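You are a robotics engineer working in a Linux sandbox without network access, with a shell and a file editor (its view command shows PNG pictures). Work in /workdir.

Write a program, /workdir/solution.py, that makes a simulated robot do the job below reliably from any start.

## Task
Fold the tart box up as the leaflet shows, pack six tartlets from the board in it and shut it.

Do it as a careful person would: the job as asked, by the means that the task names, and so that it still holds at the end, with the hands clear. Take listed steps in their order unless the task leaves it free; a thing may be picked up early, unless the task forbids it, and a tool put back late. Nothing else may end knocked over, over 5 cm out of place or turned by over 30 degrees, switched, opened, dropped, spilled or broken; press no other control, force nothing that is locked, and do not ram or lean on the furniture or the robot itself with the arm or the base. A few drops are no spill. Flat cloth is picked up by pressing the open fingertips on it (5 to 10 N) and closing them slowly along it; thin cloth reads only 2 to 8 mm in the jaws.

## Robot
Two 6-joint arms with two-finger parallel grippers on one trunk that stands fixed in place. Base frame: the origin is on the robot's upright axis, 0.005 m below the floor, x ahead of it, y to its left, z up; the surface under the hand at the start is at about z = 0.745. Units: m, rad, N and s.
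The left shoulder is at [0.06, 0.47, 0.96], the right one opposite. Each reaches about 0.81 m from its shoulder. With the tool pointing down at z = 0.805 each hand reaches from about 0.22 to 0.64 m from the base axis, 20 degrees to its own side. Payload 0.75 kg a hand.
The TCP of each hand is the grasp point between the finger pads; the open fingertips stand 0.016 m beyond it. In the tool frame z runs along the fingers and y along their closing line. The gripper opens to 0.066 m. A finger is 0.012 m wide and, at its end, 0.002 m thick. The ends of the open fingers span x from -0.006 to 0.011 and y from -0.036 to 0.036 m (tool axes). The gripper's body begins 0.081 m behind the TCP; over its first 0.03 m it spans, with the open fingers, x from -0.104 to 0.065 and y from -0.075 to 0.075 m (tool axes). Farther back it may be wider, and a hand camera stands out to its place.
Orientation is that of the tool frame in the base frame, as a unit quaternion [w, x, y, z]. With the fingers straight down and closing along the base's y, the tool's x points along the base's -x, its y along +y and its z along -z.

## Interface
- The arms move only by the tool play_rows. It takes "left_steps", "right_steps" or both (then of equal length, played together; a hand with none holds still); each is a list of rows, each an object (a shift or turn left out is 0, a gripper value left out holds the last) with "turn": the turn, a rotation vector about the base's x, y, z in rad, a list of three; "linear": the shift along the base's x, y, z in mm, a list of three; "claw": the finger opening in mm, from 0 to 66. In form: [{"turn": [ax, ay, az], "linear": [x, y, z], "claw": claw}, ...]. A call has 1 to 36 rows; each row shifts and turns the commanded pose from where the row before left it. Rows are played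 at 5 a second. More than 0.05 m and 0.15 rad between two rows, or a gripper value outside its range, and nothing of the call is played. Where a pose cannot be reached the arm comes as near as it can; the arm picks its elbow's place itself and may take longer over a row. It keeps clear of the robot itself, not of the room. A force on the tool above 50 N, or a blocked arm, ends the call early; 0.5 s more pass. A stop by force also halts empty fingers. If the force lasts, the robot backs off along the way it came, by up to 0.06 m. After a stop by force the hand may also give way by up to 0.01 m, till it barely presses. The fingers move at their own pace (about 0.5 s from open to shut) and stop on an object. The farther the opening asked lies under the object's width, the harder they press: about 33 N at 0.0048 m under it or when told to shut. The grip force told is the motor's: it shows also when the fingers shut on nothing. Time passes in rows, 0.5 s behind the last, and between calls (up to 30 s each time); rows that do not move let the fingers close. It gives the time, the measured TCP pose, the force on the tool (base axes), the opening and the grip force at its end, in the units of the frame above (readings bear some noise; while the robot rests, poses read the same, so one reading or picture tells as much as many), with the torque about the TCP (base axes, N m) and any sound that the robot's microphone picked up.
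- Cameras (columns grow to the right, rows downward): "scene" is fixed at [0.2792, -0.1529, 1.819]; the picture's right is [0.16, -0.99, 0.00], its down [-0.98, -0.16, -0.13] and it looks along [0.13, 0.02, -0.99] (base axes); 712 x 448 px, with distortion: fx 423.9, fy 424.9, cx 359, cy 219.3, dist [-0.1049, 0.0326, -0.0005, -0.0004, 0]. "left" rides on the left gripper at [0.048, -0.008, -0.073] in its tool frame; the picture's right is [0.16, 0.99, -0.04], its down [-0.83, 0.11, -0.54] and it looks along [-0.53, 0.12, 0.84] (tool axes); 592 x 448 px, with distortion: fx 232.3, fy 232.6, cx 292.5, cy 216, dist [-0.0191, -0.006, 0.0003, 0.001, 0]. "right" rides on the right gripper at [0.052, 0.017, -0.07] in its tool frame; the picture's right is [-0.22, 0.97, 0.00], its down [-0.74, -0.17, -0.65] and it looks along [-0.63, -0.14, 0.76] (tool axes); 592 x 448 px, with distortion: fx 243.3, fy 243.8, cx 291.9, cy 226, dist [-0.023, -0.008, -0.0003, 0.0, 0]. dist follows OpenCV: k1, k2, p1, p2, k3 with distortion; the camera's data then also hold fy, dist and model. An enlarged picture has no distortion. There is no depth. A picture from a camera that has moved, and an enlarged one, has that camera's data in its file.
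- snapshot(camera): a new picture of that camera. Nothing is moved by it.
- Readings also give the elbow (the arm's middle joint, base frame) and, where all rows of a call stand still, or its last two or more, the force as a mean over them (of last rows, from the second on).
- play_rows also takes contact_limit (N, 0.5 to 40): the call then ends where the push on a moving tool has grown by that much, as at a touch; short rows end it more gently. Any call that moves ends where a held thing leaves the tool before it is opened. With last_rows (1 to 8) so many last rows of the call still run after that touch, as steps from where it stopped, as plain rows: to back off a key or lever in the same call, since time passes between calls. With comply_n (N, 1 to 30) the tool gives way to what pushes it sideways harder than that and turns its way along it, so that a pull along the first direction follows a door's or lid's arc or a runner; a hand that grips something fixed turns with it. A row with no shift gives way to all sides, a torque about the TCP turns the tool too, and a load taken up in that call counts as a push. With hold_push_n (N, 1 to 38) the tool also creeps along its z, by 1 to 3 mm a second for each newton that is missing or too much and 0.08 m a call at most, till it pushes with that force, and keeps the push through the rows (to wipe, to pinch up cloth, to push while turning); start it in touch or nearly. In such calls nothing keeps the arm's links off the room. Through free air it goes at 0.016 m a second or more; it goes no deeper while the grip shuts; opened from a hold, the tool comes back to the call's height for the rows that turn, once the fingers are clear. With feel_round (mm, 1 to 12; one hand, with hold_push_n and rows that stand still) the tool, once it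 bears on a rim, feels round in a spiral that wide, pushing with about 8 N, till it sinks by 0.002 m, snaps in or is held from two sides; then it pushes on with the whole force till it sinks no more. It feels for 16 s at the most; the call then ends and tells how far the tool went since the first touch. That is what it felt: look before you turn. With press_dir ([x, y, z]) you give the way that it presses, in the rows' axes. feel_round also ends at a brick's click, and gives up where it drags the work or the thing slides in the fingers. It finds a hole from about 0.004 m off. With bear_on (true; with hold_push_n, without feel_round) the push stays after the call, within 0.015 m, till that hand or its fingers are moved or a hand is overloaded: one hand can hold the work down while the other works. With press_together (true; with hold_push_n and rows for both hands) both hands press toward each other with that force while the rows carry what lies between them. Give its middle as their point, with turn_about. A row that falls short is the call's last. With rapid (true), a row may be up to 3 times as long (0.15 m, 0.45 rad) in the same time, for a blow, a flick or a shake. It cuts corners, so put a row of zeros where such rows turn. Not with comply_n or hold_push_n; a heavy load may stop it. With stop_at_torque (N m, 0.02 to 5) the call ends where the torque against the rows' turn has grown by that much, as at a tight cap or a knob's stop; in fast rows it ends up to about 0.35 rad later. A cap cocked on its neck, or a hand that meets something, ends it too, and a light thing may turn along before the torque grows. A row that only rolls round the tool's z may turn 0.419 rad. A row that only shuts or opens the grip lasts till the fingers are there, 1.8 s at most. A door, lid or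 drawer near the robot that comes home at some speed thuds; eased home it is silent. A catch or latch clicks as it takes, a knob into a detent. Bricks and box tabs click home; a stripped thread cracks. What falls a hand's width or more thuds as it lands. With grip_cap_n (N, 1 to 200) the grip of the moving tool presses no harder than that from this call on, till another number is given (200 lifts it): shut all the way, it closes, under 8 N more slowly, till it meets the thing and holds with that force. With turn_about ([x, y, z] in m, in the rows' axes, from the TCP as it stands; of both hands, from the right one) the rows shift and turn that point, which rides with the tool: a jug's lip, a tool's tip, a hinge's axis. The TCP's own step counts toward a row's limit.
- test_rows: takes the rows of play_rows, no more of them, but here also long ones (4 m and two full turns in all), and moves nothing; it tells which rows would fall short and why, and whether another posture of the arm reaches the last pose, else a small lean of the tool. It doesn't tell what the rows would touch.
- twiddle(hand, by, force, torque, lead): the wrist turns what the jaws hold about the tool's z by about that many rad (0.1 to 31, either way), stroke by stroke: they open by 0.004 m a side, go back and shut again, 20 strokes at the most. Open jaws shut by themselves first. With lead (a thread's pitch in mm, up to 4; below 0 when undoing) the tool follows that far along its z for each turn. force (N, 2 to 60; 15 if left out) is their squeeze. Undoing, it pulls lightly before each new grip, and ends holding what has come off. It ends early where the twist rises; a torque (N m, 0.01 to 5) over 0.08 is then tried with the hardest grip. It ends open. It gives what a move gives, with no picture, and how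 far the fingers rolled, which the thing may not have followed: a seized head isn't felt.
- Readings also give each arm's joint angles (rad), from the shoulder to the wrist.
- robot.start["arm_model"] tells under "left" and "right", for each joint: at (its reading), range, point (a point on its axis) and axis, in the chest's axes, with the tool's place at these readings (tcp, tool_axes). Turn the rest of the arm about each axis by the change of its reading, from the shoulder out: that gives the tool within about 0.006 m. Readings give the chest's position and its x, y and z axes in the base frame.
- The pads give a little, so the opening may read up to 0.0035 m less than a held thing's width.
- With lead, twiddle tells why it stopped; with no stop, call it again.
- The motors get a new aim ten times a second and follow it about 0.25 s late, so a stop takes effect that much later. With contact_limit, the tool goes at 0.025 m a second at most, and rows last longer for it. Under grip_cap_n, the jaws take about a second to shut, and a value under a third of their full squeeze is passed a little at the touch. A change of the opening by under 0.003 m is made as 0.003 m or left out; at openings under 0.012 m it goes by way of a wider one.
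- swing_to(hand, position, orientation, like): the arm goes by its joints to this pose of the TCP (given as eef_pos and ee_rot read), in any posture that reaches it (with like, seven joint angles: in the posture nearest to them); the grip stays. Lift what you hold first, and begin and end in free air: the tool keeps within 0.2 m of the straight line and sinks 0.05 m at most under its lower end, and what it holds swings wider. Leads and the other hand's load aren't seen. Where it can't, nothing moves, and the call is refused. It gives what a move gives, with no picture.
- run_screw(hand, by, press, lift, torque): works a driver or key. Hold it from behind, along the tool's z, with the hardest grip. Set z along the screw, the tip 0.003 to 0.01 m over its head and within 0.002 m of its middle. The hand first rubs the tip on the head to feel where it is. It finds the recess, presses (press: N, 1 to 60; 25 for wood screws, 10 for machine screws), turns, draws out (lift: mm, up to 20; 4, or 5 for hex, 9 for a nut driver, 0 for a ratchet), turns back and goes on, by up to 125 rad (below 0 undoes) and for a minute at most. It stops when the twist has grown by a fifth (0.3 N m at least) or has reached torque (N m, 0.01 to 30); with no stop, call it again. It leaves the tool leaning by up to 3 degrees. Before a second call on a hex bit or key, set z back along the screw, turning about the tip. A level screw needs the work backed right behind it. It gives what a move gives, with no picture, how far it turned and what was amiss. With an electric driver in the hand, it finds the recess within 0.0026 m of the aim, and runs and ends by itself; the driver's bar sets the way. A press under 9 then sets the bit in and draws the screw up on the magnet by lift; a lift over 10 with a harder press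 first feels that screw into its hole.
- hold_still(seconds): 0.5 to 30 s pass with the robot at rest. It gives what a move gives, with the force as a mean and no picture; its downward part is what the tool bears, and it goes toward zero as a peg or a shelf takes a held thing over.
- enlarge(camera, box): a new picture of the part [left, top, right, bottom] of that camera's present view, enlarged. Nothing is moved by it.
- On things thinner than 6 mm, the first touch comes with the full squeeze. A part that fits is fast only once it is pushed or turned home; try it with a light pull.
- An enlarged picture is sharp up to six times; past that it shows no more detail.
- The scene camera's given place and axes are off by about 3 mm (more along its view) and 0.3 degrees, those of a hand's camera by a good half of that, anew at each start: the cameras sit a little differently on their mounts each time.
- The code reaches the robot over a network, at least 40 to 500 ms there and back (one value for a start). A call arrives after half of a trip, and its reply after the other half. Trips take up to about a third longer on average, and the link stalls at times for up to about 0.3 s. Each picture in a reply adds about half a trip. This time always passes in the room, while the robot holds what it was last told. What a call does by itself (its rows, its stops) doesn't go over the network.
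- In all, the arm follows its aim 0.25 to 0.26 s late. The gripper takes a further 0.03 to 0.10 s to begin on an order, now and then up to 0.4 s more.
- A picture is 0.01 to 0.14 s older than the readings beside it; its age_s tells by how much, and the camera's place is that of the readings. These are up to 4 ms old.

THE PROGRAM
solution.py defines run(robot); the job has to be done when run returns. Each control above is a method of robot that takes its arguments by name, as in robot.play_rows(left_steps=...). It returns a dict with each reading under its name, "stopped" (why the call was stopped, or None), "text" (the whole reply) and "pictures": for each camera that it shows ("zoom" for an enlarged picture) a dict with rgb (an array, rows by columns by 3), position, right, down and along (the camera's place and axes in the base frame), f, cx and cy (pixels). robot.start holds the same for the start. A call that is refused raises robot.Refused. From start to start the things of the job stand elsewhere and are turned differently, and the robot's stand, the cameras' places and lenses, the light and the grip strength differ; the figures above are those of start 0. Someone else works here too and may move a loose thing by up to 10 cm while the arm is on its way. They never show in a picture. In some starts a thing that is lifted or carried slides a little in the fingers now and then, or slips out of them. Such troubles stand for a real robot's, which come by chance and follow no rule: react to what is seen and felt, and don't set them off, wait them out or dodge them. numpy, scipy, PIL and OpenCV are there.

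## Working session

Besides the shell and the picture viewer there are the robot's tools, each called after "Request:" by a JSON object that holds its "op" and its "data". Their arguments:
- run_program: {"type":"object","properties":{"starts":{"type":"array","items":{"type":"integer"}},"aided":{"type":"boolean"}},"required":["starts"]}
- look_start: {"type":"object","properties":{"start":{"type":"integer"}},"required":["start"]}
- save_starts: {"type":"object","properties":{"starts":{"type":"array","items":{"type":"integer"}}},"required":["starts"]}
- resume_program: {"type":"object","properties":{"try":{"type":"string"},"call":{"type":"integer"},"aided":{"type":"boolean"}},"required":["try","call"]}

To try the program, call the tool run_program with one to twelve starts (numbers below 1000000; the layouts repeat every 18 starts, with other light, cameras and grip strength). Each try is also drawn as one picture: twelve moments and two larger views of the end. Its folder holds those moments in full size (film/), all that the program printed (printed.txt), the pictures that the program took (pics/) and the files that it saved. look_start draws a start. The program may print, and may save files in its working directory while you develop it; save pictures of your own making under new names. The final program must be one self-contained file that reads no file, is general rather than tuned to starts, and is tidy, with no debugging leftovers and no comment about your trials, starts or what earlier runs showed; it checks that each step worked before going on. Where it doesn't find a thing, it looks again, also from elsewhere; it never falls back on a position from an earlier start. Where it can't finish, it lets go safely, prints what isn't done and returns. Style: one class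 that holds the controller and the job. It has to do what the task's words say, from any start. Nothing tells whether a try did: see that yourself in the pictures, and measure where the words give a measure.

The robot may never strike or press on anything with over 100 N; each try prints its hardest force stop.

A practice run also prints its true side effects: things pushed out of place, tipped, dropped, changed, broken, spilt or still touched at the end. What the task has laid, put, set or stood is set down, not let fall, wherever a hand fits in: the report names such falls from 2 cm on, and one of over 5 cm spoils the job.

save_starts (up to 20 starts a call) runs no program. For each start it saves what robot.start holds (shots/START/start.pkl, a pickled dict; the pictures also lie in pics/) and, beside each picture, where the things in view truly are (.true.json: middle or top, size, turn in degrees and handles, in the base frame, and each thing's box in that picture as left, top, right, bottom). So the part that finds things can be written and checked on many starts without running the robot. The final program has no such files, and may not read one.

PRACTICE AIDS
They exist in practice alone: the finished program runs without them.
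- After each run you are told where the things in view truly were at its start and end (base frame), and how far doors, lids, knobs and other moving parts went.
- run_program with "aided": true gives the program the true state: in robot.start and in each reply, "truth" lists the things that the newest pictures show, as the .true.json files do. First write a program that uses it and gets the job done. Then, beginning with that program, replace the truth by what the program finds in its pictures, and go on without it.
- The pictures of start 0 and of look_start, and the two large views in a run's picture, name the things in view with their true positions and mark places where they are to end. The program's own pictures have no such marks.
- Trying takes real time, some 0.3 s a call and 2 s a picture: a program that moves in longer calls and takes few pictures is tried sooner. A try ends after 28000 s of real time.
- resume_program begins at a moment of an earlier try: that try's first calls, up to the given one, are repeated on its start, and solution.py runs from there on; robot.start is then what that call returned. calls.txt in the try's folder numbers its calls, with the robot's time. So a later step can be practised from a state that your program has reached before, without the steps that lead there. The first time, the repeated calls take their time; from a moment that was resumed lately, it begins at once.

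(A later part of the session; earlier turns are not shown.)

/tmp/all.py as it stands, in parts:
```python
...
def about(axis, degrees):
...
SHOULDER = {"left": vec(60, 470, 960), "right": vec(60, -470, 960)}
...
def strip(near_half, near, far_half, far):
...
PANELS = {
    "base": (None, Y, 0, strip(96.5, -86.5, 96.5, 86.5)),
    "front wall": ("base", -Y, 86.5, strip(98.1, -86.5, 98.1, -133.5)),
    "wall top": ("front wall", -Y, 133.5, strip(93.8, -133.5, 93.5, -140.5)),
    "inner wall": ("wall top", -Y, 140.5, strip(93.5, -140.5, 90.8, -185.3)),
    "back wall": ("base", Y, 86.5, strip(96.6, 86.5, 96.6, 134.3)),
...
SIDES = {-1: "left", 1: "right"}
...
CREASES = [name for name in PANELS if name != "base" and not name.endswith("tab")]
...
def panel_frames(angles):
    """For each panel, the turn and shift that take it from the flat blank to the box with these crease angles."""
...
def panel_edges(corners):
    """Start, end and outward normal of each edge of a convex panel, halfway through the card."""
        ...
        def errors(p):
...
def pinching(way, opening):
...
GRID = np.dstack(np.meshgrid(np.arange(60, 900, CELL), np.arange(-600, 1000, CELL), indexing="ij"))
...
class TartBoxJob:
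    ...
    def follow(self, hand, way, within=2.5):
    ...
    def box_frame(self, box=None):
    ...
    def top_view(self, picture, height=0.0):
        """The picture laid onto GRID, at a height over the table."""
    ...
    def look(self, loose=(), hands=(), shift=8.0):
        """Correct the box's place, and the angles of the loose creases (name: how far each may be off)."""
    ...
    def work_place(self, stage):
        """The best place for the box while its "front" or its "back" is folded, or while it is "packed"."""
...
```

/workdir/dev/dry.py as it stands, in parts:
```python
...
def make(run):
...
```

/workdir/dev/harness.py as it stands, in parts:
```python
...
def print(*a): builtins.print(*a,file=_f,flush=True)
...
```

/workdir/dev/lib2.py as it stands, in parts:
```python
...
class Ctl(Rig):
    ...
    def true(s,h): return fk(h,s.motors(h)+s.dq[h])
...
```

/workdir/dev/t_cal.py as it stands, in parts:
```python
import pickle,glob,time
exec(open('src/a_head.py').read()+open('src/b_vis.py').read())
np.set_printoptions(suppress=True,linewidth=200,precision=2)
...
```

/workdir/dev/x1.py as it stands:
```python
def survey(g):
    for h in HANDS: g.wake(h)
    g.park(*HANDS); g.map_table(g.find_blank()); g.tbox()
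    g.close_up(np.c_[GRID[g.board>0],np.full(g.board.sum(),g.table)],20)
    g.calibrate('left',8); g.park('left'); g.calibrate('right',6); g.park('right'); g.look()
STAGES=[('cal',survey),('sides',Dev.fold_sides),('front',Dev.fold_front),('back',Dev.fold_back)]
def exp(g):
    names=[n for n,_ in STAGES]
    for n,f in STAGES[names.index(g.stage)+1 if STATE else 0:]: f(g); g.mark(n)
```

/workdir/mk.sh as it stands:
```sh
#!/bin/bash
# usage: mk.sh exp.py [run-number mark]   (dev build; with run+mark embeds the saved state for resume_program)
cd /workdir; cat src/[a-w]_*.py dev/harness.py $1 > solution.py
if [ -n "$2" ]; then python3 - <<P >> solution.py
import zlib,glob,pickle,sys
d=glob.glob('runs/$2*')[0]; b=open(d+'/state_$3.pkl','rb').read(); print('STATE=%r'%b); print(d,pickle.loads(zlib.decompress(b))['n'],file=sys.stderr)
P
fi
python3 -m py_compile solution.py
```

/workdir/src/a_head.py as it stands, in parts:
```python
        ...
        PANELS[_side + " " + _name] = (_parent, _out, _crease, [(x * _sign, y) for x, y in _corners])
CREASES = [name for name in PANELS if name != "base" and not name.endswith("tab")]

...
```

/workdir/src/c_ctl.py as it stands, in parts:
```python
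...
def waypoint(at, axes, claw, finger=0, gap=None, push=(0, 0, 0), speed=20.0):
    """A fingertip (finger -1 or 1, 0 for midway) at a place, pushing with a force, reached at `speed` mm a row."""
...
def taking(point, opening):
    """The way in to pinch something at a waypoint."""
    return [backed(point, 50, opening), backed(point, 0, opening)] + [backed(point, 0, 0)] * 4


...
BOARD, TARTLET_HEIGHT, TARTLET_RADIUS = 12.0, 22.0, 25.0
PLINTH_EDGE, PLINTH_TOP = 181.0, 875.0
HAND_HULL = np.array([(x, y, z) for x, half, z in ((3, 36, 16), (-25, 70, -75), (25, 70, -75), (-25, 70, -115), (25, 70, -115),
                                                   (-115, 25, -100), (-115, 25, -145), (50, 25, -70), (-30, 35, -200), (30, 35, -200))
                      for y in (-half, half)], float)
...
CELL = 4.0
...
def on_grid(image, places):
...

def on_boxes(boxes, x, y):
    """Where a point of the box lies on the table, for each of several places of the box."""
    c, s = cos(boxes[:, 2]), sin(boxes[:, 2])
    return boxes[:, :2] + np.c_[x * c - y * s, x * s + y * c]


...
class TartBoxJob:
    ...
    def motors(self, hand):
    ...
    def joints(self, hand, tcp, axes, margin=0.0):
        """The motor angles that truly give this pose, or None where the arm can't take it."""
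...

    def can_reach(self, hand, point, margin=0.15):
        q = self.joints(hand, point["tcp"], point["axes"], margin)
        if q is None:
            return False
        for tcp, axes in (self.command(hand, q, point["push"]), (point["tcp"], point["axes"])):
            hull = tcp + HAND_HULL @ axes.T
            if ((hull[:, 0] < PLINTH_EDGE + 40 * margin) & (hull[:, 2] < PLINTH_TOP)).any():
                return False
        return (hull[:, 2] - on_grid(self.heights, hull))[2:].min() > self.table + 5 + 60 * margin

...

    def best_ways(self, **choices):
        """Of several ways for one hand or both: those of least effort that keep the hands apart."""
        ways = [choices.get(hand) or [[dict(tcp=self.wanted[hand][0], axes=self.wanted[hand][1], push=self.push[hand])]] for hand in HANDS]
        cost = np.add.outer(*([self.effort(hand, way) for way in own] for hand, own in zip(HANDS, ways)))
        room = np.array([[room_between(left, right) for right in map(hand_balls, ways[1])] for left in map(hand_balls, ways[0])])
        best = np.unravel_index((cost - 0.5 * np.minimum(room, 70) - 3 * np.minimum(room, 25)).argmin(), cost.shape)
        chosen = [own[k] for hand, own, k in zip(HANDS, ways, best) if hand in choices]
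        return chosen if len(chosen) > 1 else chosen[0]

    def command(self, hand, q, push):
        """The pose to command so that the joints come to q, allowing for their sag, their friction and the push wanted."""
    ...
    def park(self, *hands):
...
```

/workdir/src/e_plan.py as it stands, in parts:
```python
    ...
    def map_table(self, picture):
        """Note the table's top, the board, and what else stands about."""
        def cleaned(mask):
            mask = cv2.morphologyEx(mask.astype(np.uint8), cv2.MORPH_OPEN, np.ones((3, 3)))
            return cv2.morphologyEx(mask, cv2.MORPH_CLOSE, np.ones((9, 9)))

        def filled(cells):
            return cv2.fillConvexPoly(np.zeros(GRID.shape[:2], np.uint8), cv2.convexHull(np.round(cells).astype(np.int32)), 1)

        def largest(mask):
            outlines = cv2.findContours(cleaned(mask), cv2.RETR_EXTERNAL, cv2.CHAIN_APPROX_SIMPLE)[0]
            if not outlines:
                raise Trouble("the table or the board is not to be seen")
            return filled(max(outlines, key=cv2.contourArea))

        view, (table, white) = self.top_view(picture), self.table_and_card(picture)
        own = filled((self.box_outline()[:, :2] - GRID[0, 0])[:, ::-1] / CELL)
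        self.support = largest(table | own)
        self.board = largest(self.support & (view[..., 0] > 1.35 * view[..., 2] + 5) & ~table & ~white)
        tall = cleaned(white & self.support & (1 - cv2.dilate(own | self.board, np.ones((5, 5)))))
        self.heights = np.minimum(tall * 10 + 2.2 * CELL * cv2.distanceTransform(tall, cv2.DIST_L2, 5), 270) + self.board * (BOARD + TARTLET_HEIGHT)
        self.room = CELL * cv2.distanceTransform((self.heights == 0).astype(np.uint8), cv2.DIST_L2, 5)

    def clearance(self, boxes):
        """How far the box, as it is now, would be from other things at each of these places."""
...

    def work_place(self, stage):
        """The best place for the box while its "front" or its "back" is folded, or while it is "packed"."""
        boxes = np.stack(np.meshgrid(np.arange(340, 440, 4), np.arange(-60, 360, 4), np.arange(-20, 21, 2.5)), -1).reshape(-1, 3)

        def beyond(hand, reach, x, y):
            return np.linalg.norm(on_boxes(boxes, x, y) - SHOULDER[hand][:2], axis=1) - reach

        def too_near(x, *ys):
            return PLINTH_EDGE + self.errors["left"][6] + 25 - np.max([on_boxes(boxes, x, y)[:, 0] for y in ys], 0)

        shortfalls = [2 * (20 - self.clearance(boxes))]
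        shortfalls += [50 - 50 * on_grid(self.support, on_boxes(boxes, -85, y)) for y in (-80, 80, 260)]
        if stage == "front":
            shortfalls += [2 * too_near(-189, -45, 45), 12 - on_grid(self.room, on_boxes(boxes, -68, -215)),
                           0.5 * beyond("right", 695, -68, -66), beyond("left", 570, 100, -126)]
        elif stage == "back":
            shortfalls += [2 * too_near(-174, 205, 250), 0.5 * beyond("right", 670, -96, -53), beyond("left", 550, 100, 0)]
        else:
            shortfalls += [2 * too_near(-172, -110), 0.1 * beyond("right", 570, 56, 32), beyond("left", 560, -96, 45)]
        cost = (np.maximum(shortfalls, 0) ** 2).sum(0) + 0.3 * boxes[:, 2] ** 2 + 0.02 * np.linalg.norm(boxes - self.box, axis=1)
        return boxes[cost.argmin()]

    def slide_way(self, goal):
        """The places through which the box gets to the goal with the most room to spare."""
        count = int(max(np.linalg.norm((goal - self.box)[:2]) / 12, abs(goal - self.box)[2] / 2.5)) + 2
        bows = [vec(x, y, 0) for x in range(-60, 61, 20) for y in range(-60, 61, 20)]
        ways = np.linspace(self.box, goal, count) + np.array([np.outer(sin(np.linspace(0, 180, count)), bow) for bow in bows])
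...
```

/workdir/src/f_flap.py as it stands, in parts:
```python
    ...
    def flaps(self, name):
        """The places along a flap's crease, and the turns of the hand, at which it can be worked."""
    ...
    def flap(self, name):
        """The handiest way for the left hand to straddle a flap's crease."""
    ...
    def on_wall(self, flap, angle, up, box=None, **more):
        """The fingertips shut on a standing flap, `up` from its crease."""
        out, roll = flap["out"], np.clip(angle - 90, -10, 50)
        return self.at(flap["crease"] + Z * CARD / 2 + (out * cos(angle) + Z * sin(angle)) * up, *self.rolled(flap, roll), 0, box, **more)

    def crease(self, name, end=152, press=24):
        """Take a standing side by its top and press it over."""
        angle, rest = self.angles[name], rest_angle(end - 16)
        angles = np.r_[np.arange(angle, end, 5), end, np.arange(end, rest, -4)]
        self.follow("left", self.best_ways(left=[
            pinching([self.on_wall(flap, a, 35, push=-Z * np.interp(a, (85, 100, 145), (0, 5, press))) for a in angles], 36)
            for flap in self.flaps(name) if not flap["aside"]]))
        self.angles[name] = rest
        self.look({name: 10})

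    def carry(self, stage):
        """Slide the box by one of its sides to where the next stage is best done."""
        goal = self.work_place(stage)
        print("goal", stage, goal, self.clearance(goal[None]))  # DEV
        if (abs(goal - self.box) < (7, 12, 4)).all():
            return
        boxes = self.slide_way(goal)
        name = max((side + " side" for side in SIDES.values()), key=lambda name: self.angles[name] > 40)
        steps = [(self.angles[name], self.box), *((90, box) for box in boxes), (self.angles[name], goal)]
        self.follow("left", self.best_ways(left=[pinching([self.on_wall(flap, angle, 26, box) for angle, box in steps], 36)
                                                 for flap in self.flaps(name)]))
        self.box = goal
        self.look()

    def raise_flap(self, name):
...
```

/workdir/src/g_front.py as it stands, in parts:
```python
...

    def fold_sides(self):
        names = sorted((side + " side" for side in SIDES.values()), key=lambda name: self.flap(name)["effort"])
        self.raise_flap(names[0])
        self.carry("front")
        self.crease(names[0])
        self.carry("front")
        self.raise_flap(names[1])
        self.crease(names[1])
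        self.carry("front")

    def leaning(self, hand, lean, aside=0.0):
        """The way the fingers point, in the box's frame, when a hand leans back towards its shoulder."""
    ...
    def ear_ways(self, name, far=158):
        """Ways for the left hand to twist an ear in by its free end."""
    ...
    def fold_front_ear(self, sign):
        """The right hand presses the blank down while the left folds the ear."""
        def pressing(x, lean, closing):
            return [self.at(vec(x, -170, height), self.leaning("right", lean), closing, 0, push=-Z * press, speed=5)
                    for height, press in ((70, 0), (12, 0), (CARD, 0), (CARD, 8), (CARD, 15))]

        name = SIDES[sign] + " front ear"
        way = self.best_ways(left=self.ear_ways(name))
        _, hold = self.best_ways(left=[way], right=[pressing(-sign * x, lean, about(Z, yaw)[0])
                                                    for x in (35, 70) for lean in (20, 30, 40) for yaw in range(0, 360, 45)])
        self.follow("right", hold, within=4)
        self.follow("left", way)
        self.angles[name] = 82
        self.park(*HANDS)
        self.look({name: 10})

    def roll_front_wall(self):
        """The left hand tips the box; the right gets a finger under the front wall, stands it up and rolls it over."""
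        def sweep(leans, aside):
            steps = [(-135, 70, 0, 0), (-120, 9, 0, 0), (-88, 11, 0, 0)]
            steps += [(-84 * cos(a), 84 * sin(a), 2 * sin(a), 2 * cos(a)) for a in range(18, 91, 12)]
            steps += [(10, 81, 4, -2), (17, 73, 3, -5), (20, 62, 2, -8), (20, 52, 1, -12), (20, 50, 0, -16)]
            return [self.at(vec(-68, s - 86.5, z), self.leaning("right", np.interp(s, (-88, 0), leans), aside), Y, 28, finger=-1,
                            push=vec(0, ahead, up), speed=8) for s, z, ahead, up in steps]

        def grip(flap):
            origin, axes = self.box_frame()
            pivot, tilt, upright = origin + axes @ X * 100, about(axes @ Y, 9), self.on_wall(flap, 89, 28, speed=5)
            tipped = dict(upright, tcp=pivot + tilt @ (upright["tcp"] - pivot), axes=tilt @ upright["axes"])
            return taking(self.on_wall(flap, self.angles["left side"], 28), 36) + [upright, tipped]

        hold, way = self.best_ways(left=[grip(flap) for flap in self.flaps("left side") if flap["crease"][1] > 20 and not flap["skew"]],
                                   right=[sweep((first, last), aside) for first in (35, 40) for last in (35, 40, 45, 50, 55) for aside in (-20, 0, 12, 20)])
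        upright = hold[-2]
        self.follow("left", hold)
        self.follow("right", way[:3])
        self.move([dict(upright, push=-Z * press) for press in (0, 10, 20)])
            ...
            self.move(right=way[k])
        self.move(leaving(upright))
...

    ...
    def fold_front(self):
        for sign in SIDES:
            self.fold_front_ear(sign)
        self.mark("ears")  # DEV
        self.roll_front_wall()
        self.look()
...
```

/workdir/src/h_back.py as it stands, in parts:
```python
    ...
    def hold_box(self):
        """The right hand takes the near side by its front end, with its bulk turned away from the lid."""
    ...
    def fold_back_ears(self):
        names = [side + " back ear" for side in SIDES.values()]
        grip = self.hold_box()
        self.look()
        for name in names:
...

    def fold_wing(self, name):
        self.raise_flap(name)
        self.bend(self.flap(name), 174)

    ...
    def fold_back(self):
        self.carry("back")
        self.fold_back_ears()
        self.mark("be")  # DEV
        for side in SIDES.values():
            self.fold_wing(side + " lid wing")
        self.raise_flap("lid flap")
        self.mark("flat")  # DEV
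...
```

View /tmp/lay.png

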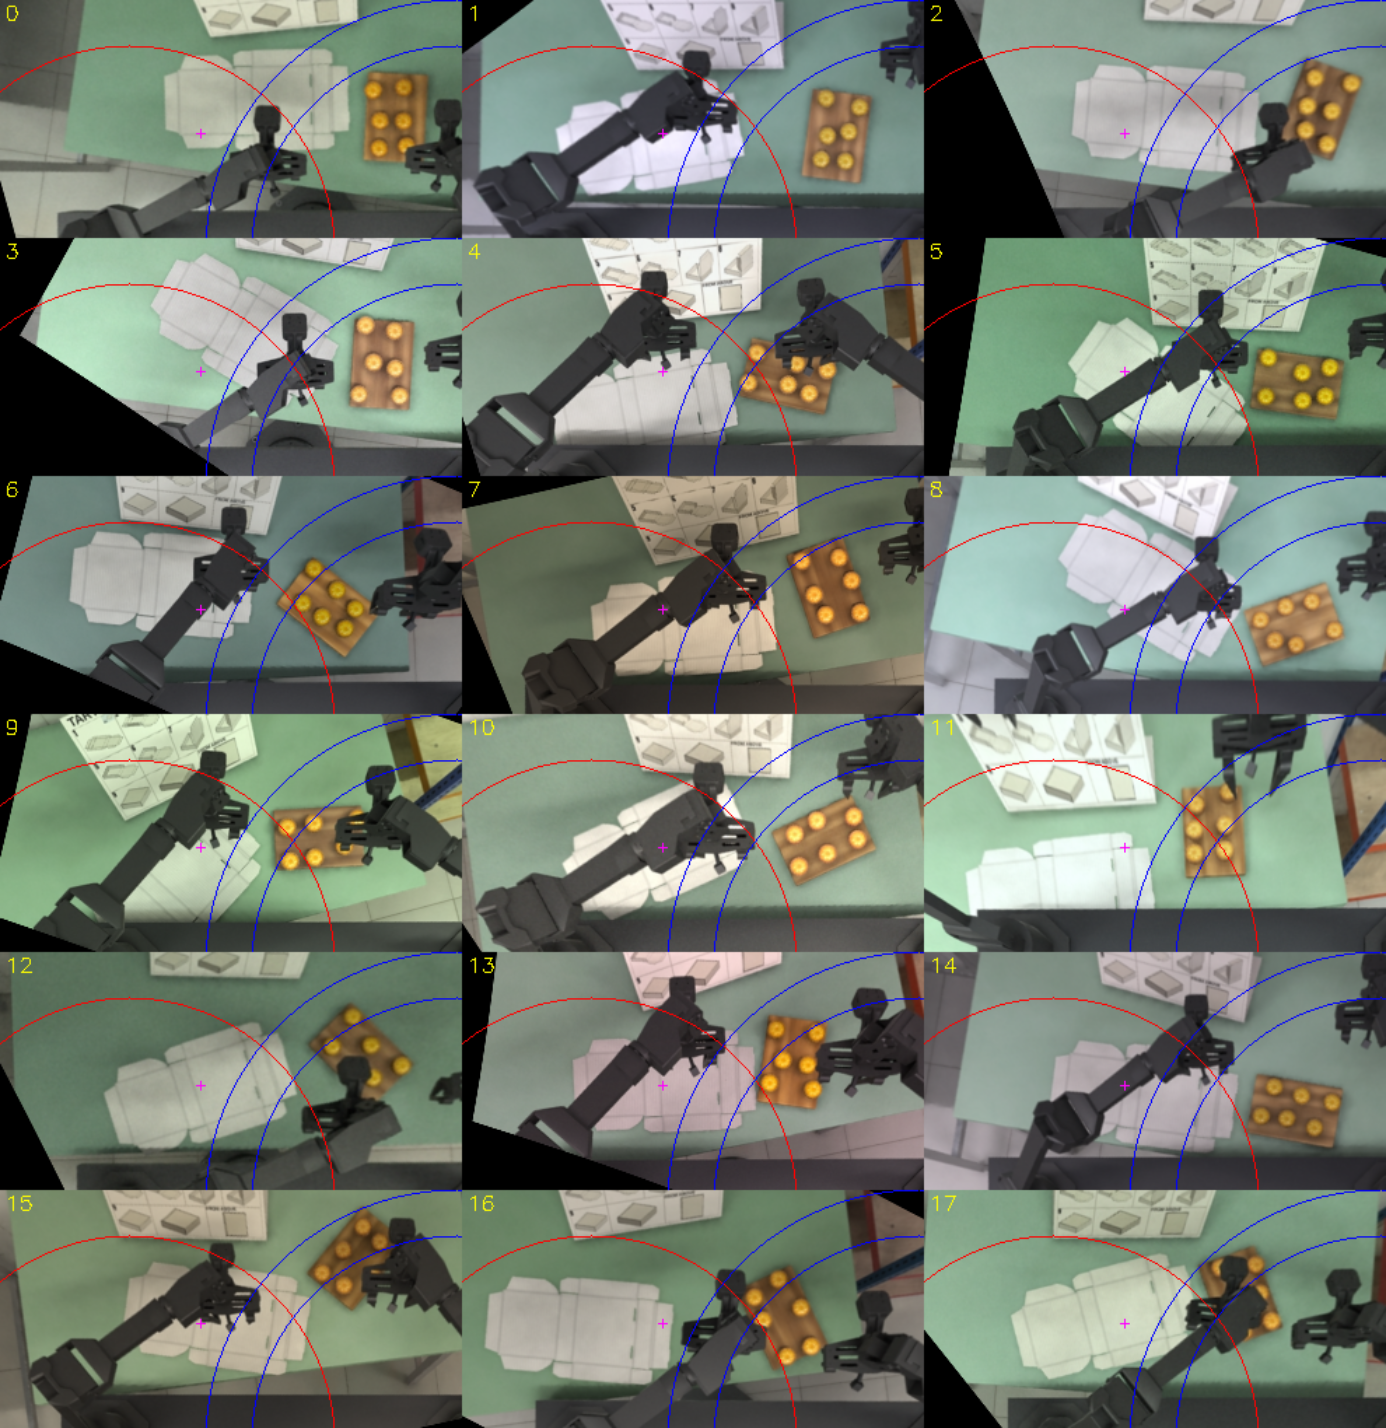

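```bash
cd /workdir && python3 - <<'E'
import re
def sub(f,a,b,n=1):
    s=open(f).read(); assert s.count(a)>=1,(f,a); open(f,'w').write(s.replace(a,b) if n==0 else s.replace(a,b,n))
s=open('src/c_ctl.py').read()
i=s.index('    def can_reach'); j=s.index('    def best_ways')
s=s[:i]+'''    def shortfall(self, hand, point, margin=0.0):
        """How much too near the plinth or the things on the table the hand comes at a waypoint; 1000 where it is out of reach."""
        q = self.joints(hand, point["tcp"], point["axes"], margin)
        if q is None:
            return 1000.0
        tcp, axes = self.command(hand, q, point["push"])
        hull = point["tcp"] + HAND_HULL @ point["axes"].T
        both = np.r_[hull, tcp + HAND_HULL @ axes.T]
        plinth = np.minimum(PLINTH_EDGE + 40 * margin - both[:, 0], PLINTH_TOP - both[:, 2])
        things = self.table + 5 + 60 * margin + on_grid(self.heights, hull[2:]) - hull[2:, 2]
        return max(plinth.max(), things.max() / 3, 0.0)

    def can_reach(self, hand, point, margin=0.15):
        return not self.shortfall(hand, point, margin)

    def effort(self, hand, way):
        """How awkward a way is: out of reach, near the arm's limits, much leaning, or much turning of the wrist."""
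        shortfall = max(self.shortfall(hand, point) for point in way)
        if shortfall:
            return 200 + 20 * shortfall
        wrist = abs(self.joints(hand, way[0]["tcp"], way[0]["axes"]) - self.motors(hand)).max()
        tight = not all(self.can_reach(hand, point) for point in way)
        return 3 * wrist + 20 * tight + 40 * np.hypot(*way[0]["axes"][:2, 2])

'''+s[j:]
open('src/c_ctl.py','w').write(s)
sub('src/e_plan.py','''        self.room = CELL * cv2.distanceTransform((self.heights == 0).astype(np.uint8), cv2.DIST_L2, 5)
''','''        self.room = depth_in(self.heights == 0) - depth_in(self.heights > 0)
''')
sub('src/e_plan.py','2.2 * CELL * cv2.distanceTransform(tall, cv2.DIST_L2, 5)','2.2 * depth_in(tall)')
sub('src/c_ctl.py','''def on_boxes(''','''def depth_in(mask):
    return CELL * cv2.distanceTransform(mask.astype(np.uint8), cv2.DIST_L2, 5)


def on_boxes(''')
sub('src/f_flap.py','np.clip(angle - 90, -10, 50)','np.clip(angle - 90, 0, 50)')
sub('src/f_flap.py','for a in angles], 36)','for a in angles], 44)')
sub('src/f_flap.py','for angle, box in steps], 36)','for angle, box in steps], 48)')
sub('src/f_flap.py','''        self.box = goal
''','''        self.box = goal
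        self.park("left")
''')
sub('src/f_flap.py','''        self.angles[name] = rest
        self.look''','''        self.angles[name] = rest
        self.park("left")
        self.look''')
sub('src/g_front.py','''        way = self.best_ways(left=self.ear_ways(name))
        _, hold = self.best_ways(left=[way], right=[pressing(-sign * x, lean, about(Z, yaw)[0])
                                                    for x in (35, 70) for lean in (20, 30, 40) for yaw in range(0, 360, 45)])
''','''        way, hold = self.best_ways(left=self.ear_ways(name), right=[
            pressing(-sign * x, lean, about(Z, yaw)[0]) for x in (0, 35, 70) for lean in (20, 30, 40, 48) for yaw in range(0, 360, 45)])
''')
sub('src/g_front.py','for last in (35, 40, 45, 50, 55)','for last in (35, 40, 45, 50, 55, 60)')
E
cat > dev/sub.py <<'E'
def sub(f,a,b,n=1):
    f='/workdir/'+f; s=open(f).read(); assert s.count(a)>=1,(f,a); assert n==0 or s.count(a)==1,('many',f,a); open(f,'w').write(s.replace(a,b))
def put(f,name,text):
    """replace def name (method or function) by text"""
    import re
    f='/workdir/'+f; s=open(f).read(); m=re.search(r'^( *)def %s\('%name,s,re.M); assert m,(f,name)
    e=re.search(r'\n+(?= {0,%d}\S)'%len(m[1]),s[m.start():]); j=m.start()+e.start() if e else len(s.rstrip('\n'))
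    open(f,'w').write(s[:m.start()]+text.strip('\n')+s[j:] if text.strip() else s[:m.start()].rstrip('\n')+s[j:])
E
./mk.sh dev/x1.py && time python3 dev/dry.py 066_start4 067_start{5,9,11,17}
```

```text
066_start4
goal front [380. 276.  15.] [20.]
goal front [392.  264.    2.5] [20.]
goal front [392.  264.    2.5] [20.]
TROUBLE the left arm can't follow that way ['<module>:34', 'fold_front:1041', 'fold_front_ear:982', 'follow:563', 'move:20', 'move:496', 'path:488']
067_start5
goal front [384. 216.   0.] [20.]
goal front [384. 216.   0.] [36.]
goal front [384. 216.   0.] [36.]
   fold_front_ear:982 room 6
   lock_front_wall:1029 room 10
   lock_front_wall:1030 room -4
goal back [384. 212.   0.] [47.2]
   fold_back_ears:1072 room -2
dry ok, cpu 8 s, sim 529 s
067_start9
goal front [380.  280.   17.5] [21.6]
goal front [380.  280.   17.5] [24.]
   hold_down:834 room 589 l2/4 l3/4
goal front [380.  280.   17.5] [24.]
   fold_front_ear:982 room -9
goal back [436. 180.  20.] [8.8]
dry ok, cpu 7 s, sim 533 s
067_start11
goal front [380. 312.   5.] [4.]
   carry:926 room 722 l16/23 l17/23 l18/23 l19/23 l20/23 l21/23
   crease:910 room 729 l6/7
   crease:910 room 711 l0/51 l1/51 l2/51 l3/51 l4/51 l5/51
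TROUBLE the left arm can't follow that way ['<module>:34', 'fold_sides:948', 'crease:910', 'follow:563', 'move:20', 'move:496', 'path:488']
067_start17
goal front [400. 236.   0.] [28.8]
goal front [400. 236.   0.] [28.8]
goal front [400. 236.   0.] [28.8]
goal back [396. 208.   0.] [87.9]
   fold_back_ears:1072 room -2
dry ok, cpu 8 s, sim 533 s
real	0m29.228s
user	0m29.239s
sys	0m0.124s
```

```bash
cd /workdir && python3 - <<'E'
exec(open('dev/sub.py').read())
put('src/c_ctl.py','effort','''
    def effort(self, hand, way):
        """How awkward a way is: out of reach, near the arm's limits, much leaning, or much turning of the wrist."""
        shortfall = max(self.shortfall(hand, point) for point in way)
        if shortfall == BEYOND_REACH:
            return 20 * BEYOND_REACH
        swings = abs(np.diff([self.motors(hand)] + [self.joints(hand, point["tcp"], point["axes"]) for point in way], axis=0))
        if (swings[1:] > 1.5).any():
            return 10 * BEYOND_REACH
        tight = not all(self.can_reach(hand, point) for point in way)
        return 100 * bool(shortfall) + 20 * shortfall + 20 * tight + 3 * swings[0].max() + 40 * np.hypot(*way[0]["axes"][:2, 2])
''')
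sub('src/c_ctl.py','return 1000.0','return BEYOND_REACH')
sub('src/c_ctl.py',' at a waypoint; 1000 where it is out of reach.',' at a waypoint.')
sub('src/c_ctl.py','PLINTH_EDGE, PLINTH_TOP = 181.0, 875.0\n','PLINTH_EDGE, PLINTH_TOP = 181.0, 875.0\nBEYOND_REACH = 1000.0\n')
E
cat dev/plan_plot.py; python3 - <<'E'
import json
for i in (4,5,7,9,11,1,6):
    T=json.load(open(f'/workdir/shots/{i}/pics/000_scene.true.json')); T=T if isinstance(T,list) else T['things']
    for t in T:
        if t['name'] in('leaflet','board','tart box') or 'leaf' in t['name']: print(i,{k:v for k,v in t.items() if k in('name','centre','size','yaw','tilt')})
E
```

```text
import json,pickle,sys,numpy as np,cv2
sys.path.insert(0,'dev')
from vis0 import *
ims=[]
for i in range(18):
    st=pickle.load(open(f'shots/{i}/start.pkl','rb')); T=json.load(open(f'shots/{i}/pics/000_scene.true.json')); T=T if isinstance(T,list) else T['things']
    z=[t for t in T if t['name']=='tart box'][0]['foot_top_z'][0]; res=.004
    o=ortho(st['pictures']['scene'],np.zeros(3),np.eye(3),(0,.9),(-.55,.95),z,res)[::-1,::-1].copy()
    px=lambda x,y:(int((.95-y)/res),int((.9-x)/res))
    for sy,c in((.47,(255,0,0)),(-.47,(0,0,255))):
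        for r in(.6,.74): cv2.circle(o,px(.06,sy),int(r/res),c,1)
    cv2.line(o,px(.18,-.55),px(.18,.6),(255,255,0),1); cv2.putText(o,str(i),(5,20),0,.7,(255,0,255),2)
    ims.append(o)
    b=[t for t in T if t['name']=='board']
    if b:
        b=b[0]; a=np.radians(b['yaw']); R=np.array([[np.cos(a),-np.sin(a)],[np.sin(a),np.cos(a)]])
        P=np.array([[1,1],[1,-1],[-1,-1],[-1,1]])*[.085,.125]@R.T+b['centre'][:2]; P=P[np.argsort(-P[:,1])][:2]; print(i,P.round(2).tolist())
cv2.imwrite('/tmp/m.png',np.vstack([np.hstack((ims+[ims[0]*0]*2)[k*4:k*4+4]) for k in range(5)])[...,::-1])
4 {'name': 'tart box', 'centre': [0.302, 0.248, 0.744], 'size': [0.193, 0.173, 0.003], 'yaw': 10.0, 'tilt': 0}
4 {'name': 'board', 'centre': [0.384, -0.094, 0.748], 'size': [0.17, 0.25, 0.012], 'yaw': -12.0, 'tilt': 0}
5 {'name': 'tart box', 'centre': [0.286, 0.109, 0.734], 'size': [0.193, 0.173, 0.003], 'yaw': -36.0, 'tilt': 0}
5 {'name': 'board', 'centre': [0.358, -0.232, 0.739], 'size': [0.17, 0.25, 0.012], 'yaw': -8.0, 'tilt': 0}
7 {'name': 'tart box', 'centre': [0.356, 0.135, 0.743], 'size': [0.193, 0.173, 0.003], 'yaw': 5.0, 'tilt': 0}
7 {'name': 'board', 'centre': [0.457, -0.204, 0.747], 'size': [0.17, 0.25, 0.012], 'yaw': -71.0, 'tilt': 0}
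9 {'name': 'tart box', 'centre': [0.326, 0.29, 0.748], 'size': [0.193, 0.173, 0.003], 'yaw': 47.0, 'tilt': 0}
9 {'name': 'board', 'centre': [0.42, -0.068, 0.753], 'size': [0.17, 0.25, 0.012], 'yaw': -177.0, 'tilt': 0}
11 {'name': 'tart box', 'centre': [0.281, 0.369, 0.748], 'size': [0.193, 0.173, 0.003], 'yaw': 6.0, 'tilt': 0}
11 {'name': 'box leaflet', 'centre': [0.6, 0.385, 0.88], 'size': [0.42, 0.193, 0.265], 'yaw': -87.0, 'tilt': 0}
11 {'name': 'board', 'centre': [0.432, 0.008, 0.753], 'size': [0.17, 0.25, 0.012], 'yaw': -88.0, 'tilt': 0}
1 {'name': 'tart box', 'centre': [0.391, 0.235, 0.742], 'size': [0.193, 0.173, 0.003], 'yaw': 10.0, 'tilt': 0}
1 {'name': 'board', 'centre': [0.388, -0.228, 0.746], 'size': [0.17, 0.25, 0.012], 'yaw': 83.0, 'tilt': 0}
6 {'name': 'tart box', 'centre': [0.462, 0.301, 0.735], 'size': [0.193, 0.173, 0.003], 'yaw': -6.0, 'tilt': 0}
6 {'name': 'board', 'centre': [0.396, -0.104, 0.74], 'size': [0.17, 0.25, 0.012], 'yaw': 142.0, 'tilt': 0}
```

```bash
cd /workdir && ./mk.sh dev/x1.py && cat > dev/maps.py <<'E'
import sys; sys.argv,runs=sys.argv[:1],sys.argv[1:]
exec(open('/workdir/dev/dry.py').read())
tiles=[]
for run in runs:
    g=make(run); L=pickle.load(open('/workdir/runs/%s/log.pkl'%run,'rb')); p=dict(L[0]['pic']); p['rgb']=cv2.imdecode(L[0]['png'],1); p['smooth']=p['rgb'].astype(np.float32)
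    v=g.top_view(p).clip(0,255).astype(np.uint8); v[...,2]=np.where(g.heights>0,np.clip(255-g.heights*1.5,0,255),v[...,2]); k=3; v=cv2.resize(v,None,fx=k,fy=k)
    def show(box,c):
        o,R=g.box_frame(box)
        for n,(a,s) in panel_frames(g.angles).items():
            P=o+(panel_edges(PANELS[n][3])[0]@a.T+s)@R.T; cv2.polylines(v,[np.round(((P[:,:2]-GRID[0,0])/4+.5)[:,::-1]*k).astype(np.int32)],True,c,1)
    g.angles.update({'right side':76}); b=g.work_place('front'); show(b,(255,0,0))
    g.angles.update({n:90 for n in CREASES if 'front' in n or 'side' in n or n in('wall top','inner wall')}); b2=g.work_place('back'); show(b2,(0,0,255)); print(run,b,b2)
    tiles.append(v[::-1,::-1][35*k:195*k,40*k:330*k])
cv2.imwrite('/tmp/m.png',np.vstack([np.hstack(tiles[i:i+2]) for i in range(0,len(tiles),2)])[...,::-1])
E
python3 dev/maps.py 066_start4 067_start{5,9,11}
```

```text
066_start4 [392.  264.    2.5] [372.  212.   -2.5]
067_start5 [384. 216.   0.] [368. 112.   0.]
067_start9 [380.  280.   17.5] [436. 180.  20.]
067_start11 [372. 320.  15.] [404. 204.  10.]
```

View /tmp/m.png

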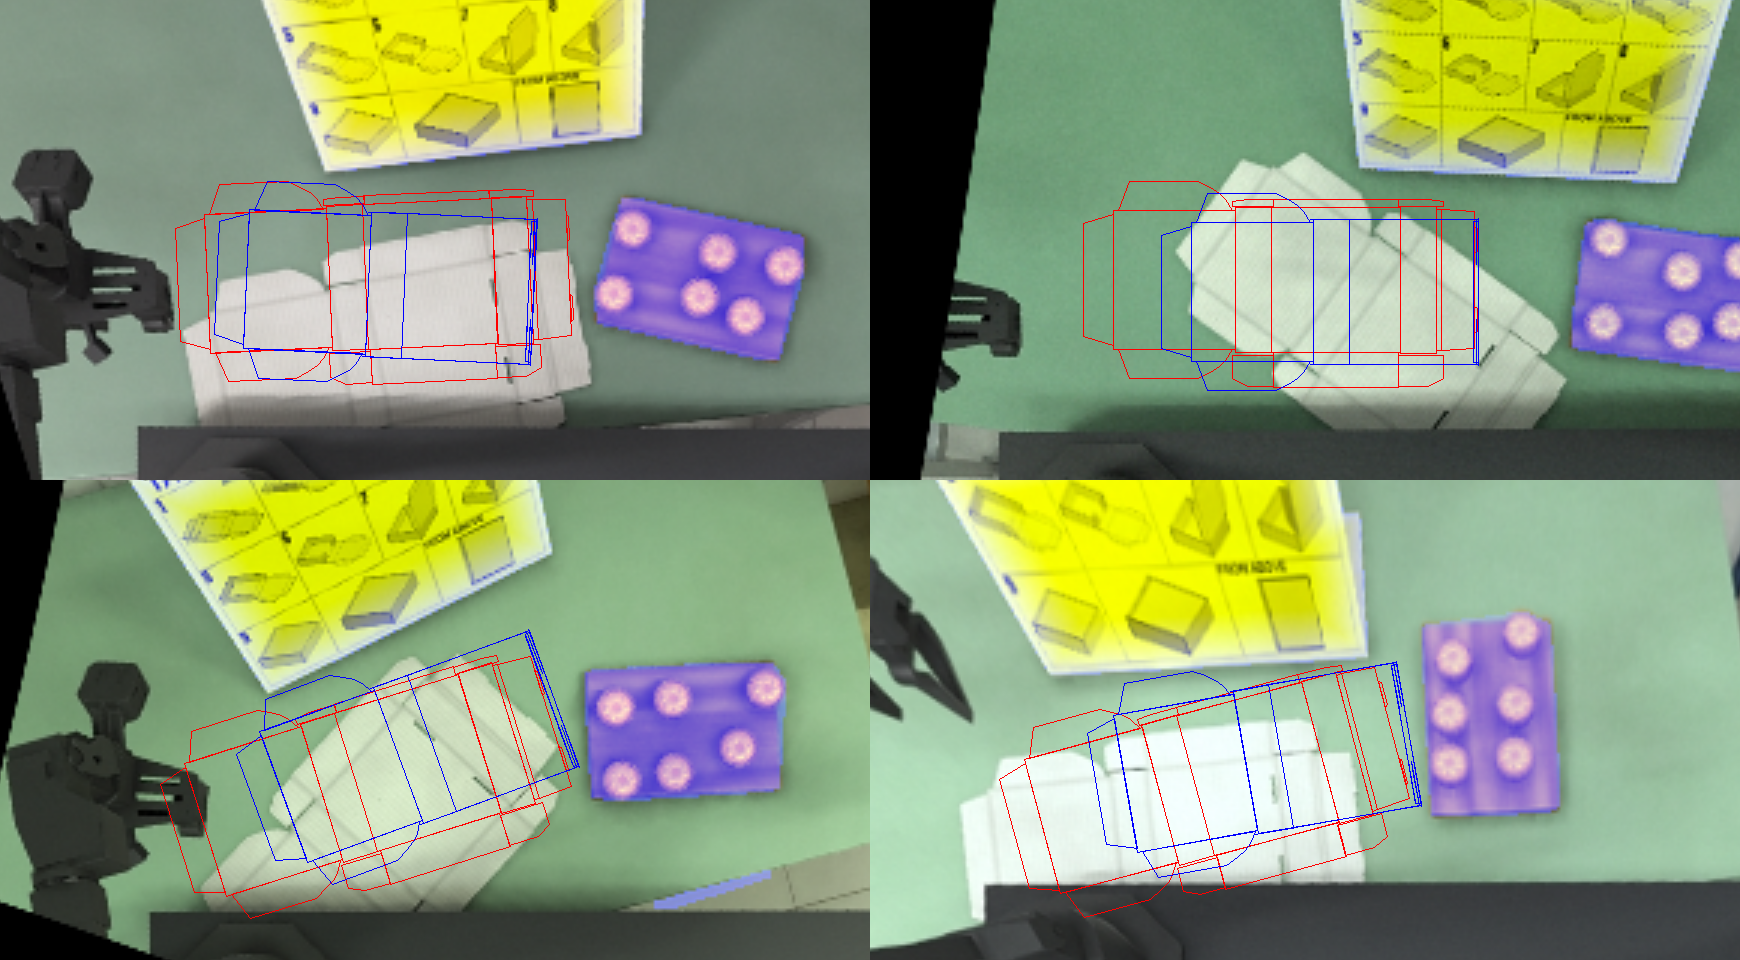

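```bash
cd /workdir && python3 - <<'E'
exec(open('dev/sub.py').read())
put('src/e_plan.py','work_place','''
    def work_place(self, stage):
        """The best place for the box at a stage of the job; where it lies now, if that is nearly as good."""
        boxes = np.stack(np.meshgrid(np.arange(320, 460, 4), np.arange(-60, 400, 4), np.arange(-20, 21, 2.5)), -1).reshape(-1, 3)
        boxes = np.r_[[self.box], boxes]

        def beyond(hand, reach, x, y):
            return np.linalg.norm(on_boxes(boxes, x, y) - SHOULDER[hand][:2], axis=1) - reach

        def too_near(x, *ys):
            return 2 * (PLINTH_EDGE + self.errors["left"][6] + 25 - np.max([on_boxes(boxes, x, y)[:, 0] for y in ys], 0))

        shortfalls = {
            "side": [too_near(-189, -45, 45), beyond("left", 550, 100, 0)],
            "front": [too_near(-180, -126), 12 - on_grid(self.room, on_boxes(boxes, -68, -215)),
                      0.5 * beyond("right", 695, -68, -66), beyond("left", 570, 100, -126)],
            "back": [too_near(-180, 121), 0.5 * beyond("right", 670, -96, -53), beyond("left", 550, 100, 0)],
            "right lid wing": [too_near(-90, 290), beyond("left", 530, 130, 230)],
            "left lid wing": [too_near(-174, 205, 250), beyond("left", 530, 130, 230)],
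            "packed": [too_near(-172, -110), 0.1 * beyond("right", 570, 56, 32), beyond("left", 560, -96, 45)],
        }
        shortfalls = [shortfall for part in stage for shortfall in shortfalls[part]] + [2 * (20 - self.clearance(boxes))]
        shortfalls += [50 - 50 * on_grid(self.support, on_boxes(boxes, -85, y)) for y in (-80, 80, 260)]
        cost = (np.maximum(shortfalls, 0) ** 2).sum(0) + 0.3 * boxes[:, 2] ** 2 + 0.02 * np.linalg.norm(boxes - self.box, axis=1)
        return boxes[cost.argmin()] if cost[0] > cost.min() + 120 else self.box
''')
sub('src/f_flap.py','def carry(self, stage):','def carry(self, *stage):')
sub('src/f_flap.py','''        print("goal", stage, goal, self.clearance(goal[None]))  # DEV
        if (abs(goal - self.box) < (7, 12, 4)).all():
            return
''','''        if goal is self.box:
            return
        print("goal", stage, goal, self.clearance(goal[None]))  # DEV
''')
put('src/g_front.py','fold_sides','''
    def fold_sides(self):
        names = sorted((side + " side" for side in SIDES.values()), key=lambda name: self.flap(name)["effort"])
        self.raise_flap(names[0])
        self.carry("side", "front")
        self.crease(names[0])
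        self.carry("side")
        self.raise_flap(names[1])
        self.carry("side")
        self.crease(names[1])
''')
sub('src/g_front.py','''        for sign in SIDES:
            self.fold_front_ear(sign)
''','''        for sign in SIDES:
            self.carry("front")
            self.fold_front_ear(sign)
''')
sub('src/h_back.py','''        for side in SIDES.values():
            self.fold_wing(side + " lid wing")
''','''        for side in ("right", "left"):
            self.fold_wing(side + " lid wing")
''')
sub('src/h_back.py','''    def fold_wing(self, name):
''','''    def fold_wing(self, name):
        self.carry(name)
''')
E
./mk.sh dev/x1.py && time python3 dev/dry.py 066_start4 067_start{5,9,11,17}
```

```text
066_start4
goal ('side', 'front') [380. 276.  15.] [20.]
goal ('front',) [380.  256.    2.5] [24.]
   fold_front_ear:988 room 6
goal ('back',) [400. 216.   5.] [20.]
   fold_back_ears:1079 room -2
dry ok, cpu 10 s, sim 544 s
067_start5
goal ('side', 'front') [384. 216.   0.] [20.]
   fold_front_ear:988 room 6
   lock_front_wall:1035 room 10
   lock_front_wall:1036 room -4
   fold_back_ears:1079 room -2
dry ok, cpu 9 s, sim 529 s
067_start9
goal ('side', 'front') [380.  280.   17.5] [21.6]
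   hold_down:840 room 589 l2/4 l3/4
goal ('front',) [348.  280.   17.5] [32.]
   fold_front_ear:988 room -10
   fold_front_ear:988 room -22
   fold_front_ear:990 room -11
   roll_front_wall:1011 room 665 l8/9
   roll_front_wall:1011 room 680 l0/6 l1/6 l2/6 l3/6 l4/6
   roll_front_wall:1013 room 108 l0/3 l1/3 l2/3
   roll_front_wall:1016 room 23 l0/6 l1/6 l2/6 l3/6 l4/6
goal ('back',) [424. 184.  20.] [17.6]
goal ('right lid wing',) [340. 168.   0.] [20.]
   carry:932 room 536 l12/22 l13/22 l14/22 l15/22 l16/22 l17/22
goal ('left lid wing',) [352.  380.   -7.5] [20.]
   carry:932 room 533 l3/4
   carry:932 room 547 l0/31 l1/31 l2/31 l3/31 l4/31 l5/31
   hold_box:1067 room 291 r0/3 r1/3 r2/3
TROUBLE the right arm can't reach there ['<module>:34', 'fold_back:1113', 'raise_back_wall:1097', 'hold_box:1067', 'follow:565', 'approach:562', 'settle:524', 'move:20', 'move:499', 'path:481']
067_start11
goal ('side', 'front') [380. 312.   5.] [4.]
   carry:932 room 722 l16/23 l17/23 l18/23 l19/23 l20/23 l21/23
   crease:916 room 681 l4/5
   crease:916 room 658 l0/51 l1/51 l2/51 l3/51 l4/51 l5/51
goal ('side',) [384. 300.  10.] [11.2]
   hold_down:840 room 619 l3/4
goal ('front',) [336. 320.  20.] [28.]
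   fold_front_ear:987 room 436 r0/3 r1/3 r2/3
   fold_front_ear:988 room -30
   fold_front_ear:988 room -41
   fold_front_ear:990 room -7
   roll_front_wall:1011 room 700 l7/8
   roll_front_wall:1011 room 714 l0/6 l1/6 l2/6 l3/6 l4/6
   roll_front_wall:1013 room 108 l0/3 l1/3 l2/3
   roll_front_wall:1016 room 22 l0/6 l1/6 l2/6 l3/6 l4/6
goal ('back',) [400. 204.  10.] [11.2]
   fold_back_ears:1079 room -2
goal ('right lid wing',) [352. 204.   0.] [20.]
   carry:932 room 496 l9/18 l10/18 l11/18 l12/18 l13/18 l14/18
goal ('left lid wing',) [388. 208.   0.] [20.]
   carry:932 room 575 l0/17 l1/17 l2/17 l3/17 l4/17 l5/17
dry ok, cpu 11 s, sim 598 s
067_start17
goal ('side', 'front') [400. 236.   0.] [28.8]
goal ('back',) [396. 208.   0.] [87.9]
   fold_back_ears:1079 room -2
dry ok, cpu 10 s, sim 534 s
real	0m51.232s
user	0m50.992s
sys	0m0.376s
```

```bash
cd /workdir && python3 - <<'E'
exec(open('dev/sub.py').read())
sub('src/e_plan.py','"front": [too_near(-180, -126),','"front": [too_near(-180, -126), too_near(-170, 45),')
put('src/f_flap.py','carry','''
    def carry(self, *stage):
        """Slide the box by one of its sides to where the next stage is best done."""
        def sliding(flap):
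            angle = self.angles[flap["name"]]
            return pinching([self.on_wall(flap, a, 26, box) for a, box in ((angle, self.box), *((90, box) for box in boxes), (angle, goal))], 48)

        goal = self.work_place(stage)
        if goal is self.box:
            return
        print("goal", stage, goal, self.clearance(goal[None]))  # DEV
        boxes = self.slide_way(goal)
        self.follow("left", self.best_ways(left=[sliding(flap) for name in SIDE_WALLS if self.angles[name] > 40 for flap in self.flaps(name)]))
        self.box = goal
        self.park("left")
        self.look()
''')
sub('src/a_head.py','CREASES = [','SIDE_WALLS = ("left side", "right side")\nCREASES = [')
sub('src/g_front.py','sorted((side + " side" for side in SIDES.values()),','sorted(SIDE_WALLS,')
sub('src/h_back.py','''        grip = self.hold_box()
        self.look({"lid flap": 5})''','''        self.carry("back")
        grip = self.hold_box()
        self.look({"lid flap": 5})''')
E
./mk.sh dev/x1.py && time python3 dev/dry.py 067_start{9,11}
```

```text
067_start9
goal ('side', 'front') [388. 280.  20.] [21.6]
   fold_front_ear:989 room 501 r0/3 r1/3 r2/3
   fold_front_ear:990 room 3
   fold_front_ear:990 room -10
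goal ('back',) [424. 184.  20.] [17.6]
goal ('right lid wing',) [340. 168.   0.] [20.]
goal ('left lid wing',) [352.  380.   -7.5] [20.]
goal ('back',) [408.  180.    7.5] [20.]
dry ok, cpu 14 s, sim 584 s
067_start11
goal ('side', 'front') [380. 312.   5.] [4.]
   carry:935 room 722 l16/23 l17/23 l18/23 l19/23 l20/23 l21/23
   crease:917 room 681 l4/5
   crease:917 room 658 l0/51 l1/51 l2/51 l3/51 l4/51 l5/51
goal ('side',) [384. 300.  10.] [11.2]
   hold_down:841 room 619 l3/4
goal ('front',) [380.  320.    7.5] [16.]
   fold_front_ear:989 room 471 r0/3 r1/3 r2/3
   fold_front_ear:990 room 2
   fold_front_ear:990 room -37
   fold_front_ear:992 room -3
   fold_front_ear:990 room 85 l7/8
   fold_front_ear:990 room 47 l0/32 l1/32 l2/32 l3/32 l4/32
   roll_front_wall:1017 room 27 r0/1
TROUBLE the right arm can't reach there ['<module>:34', 'fold_front:1052', 'roll_front_wall:1017', 'move:20', 'move:500', 'path:482']
real	0m21.496s
user	0m21.364s
sys	0m0.229s
```

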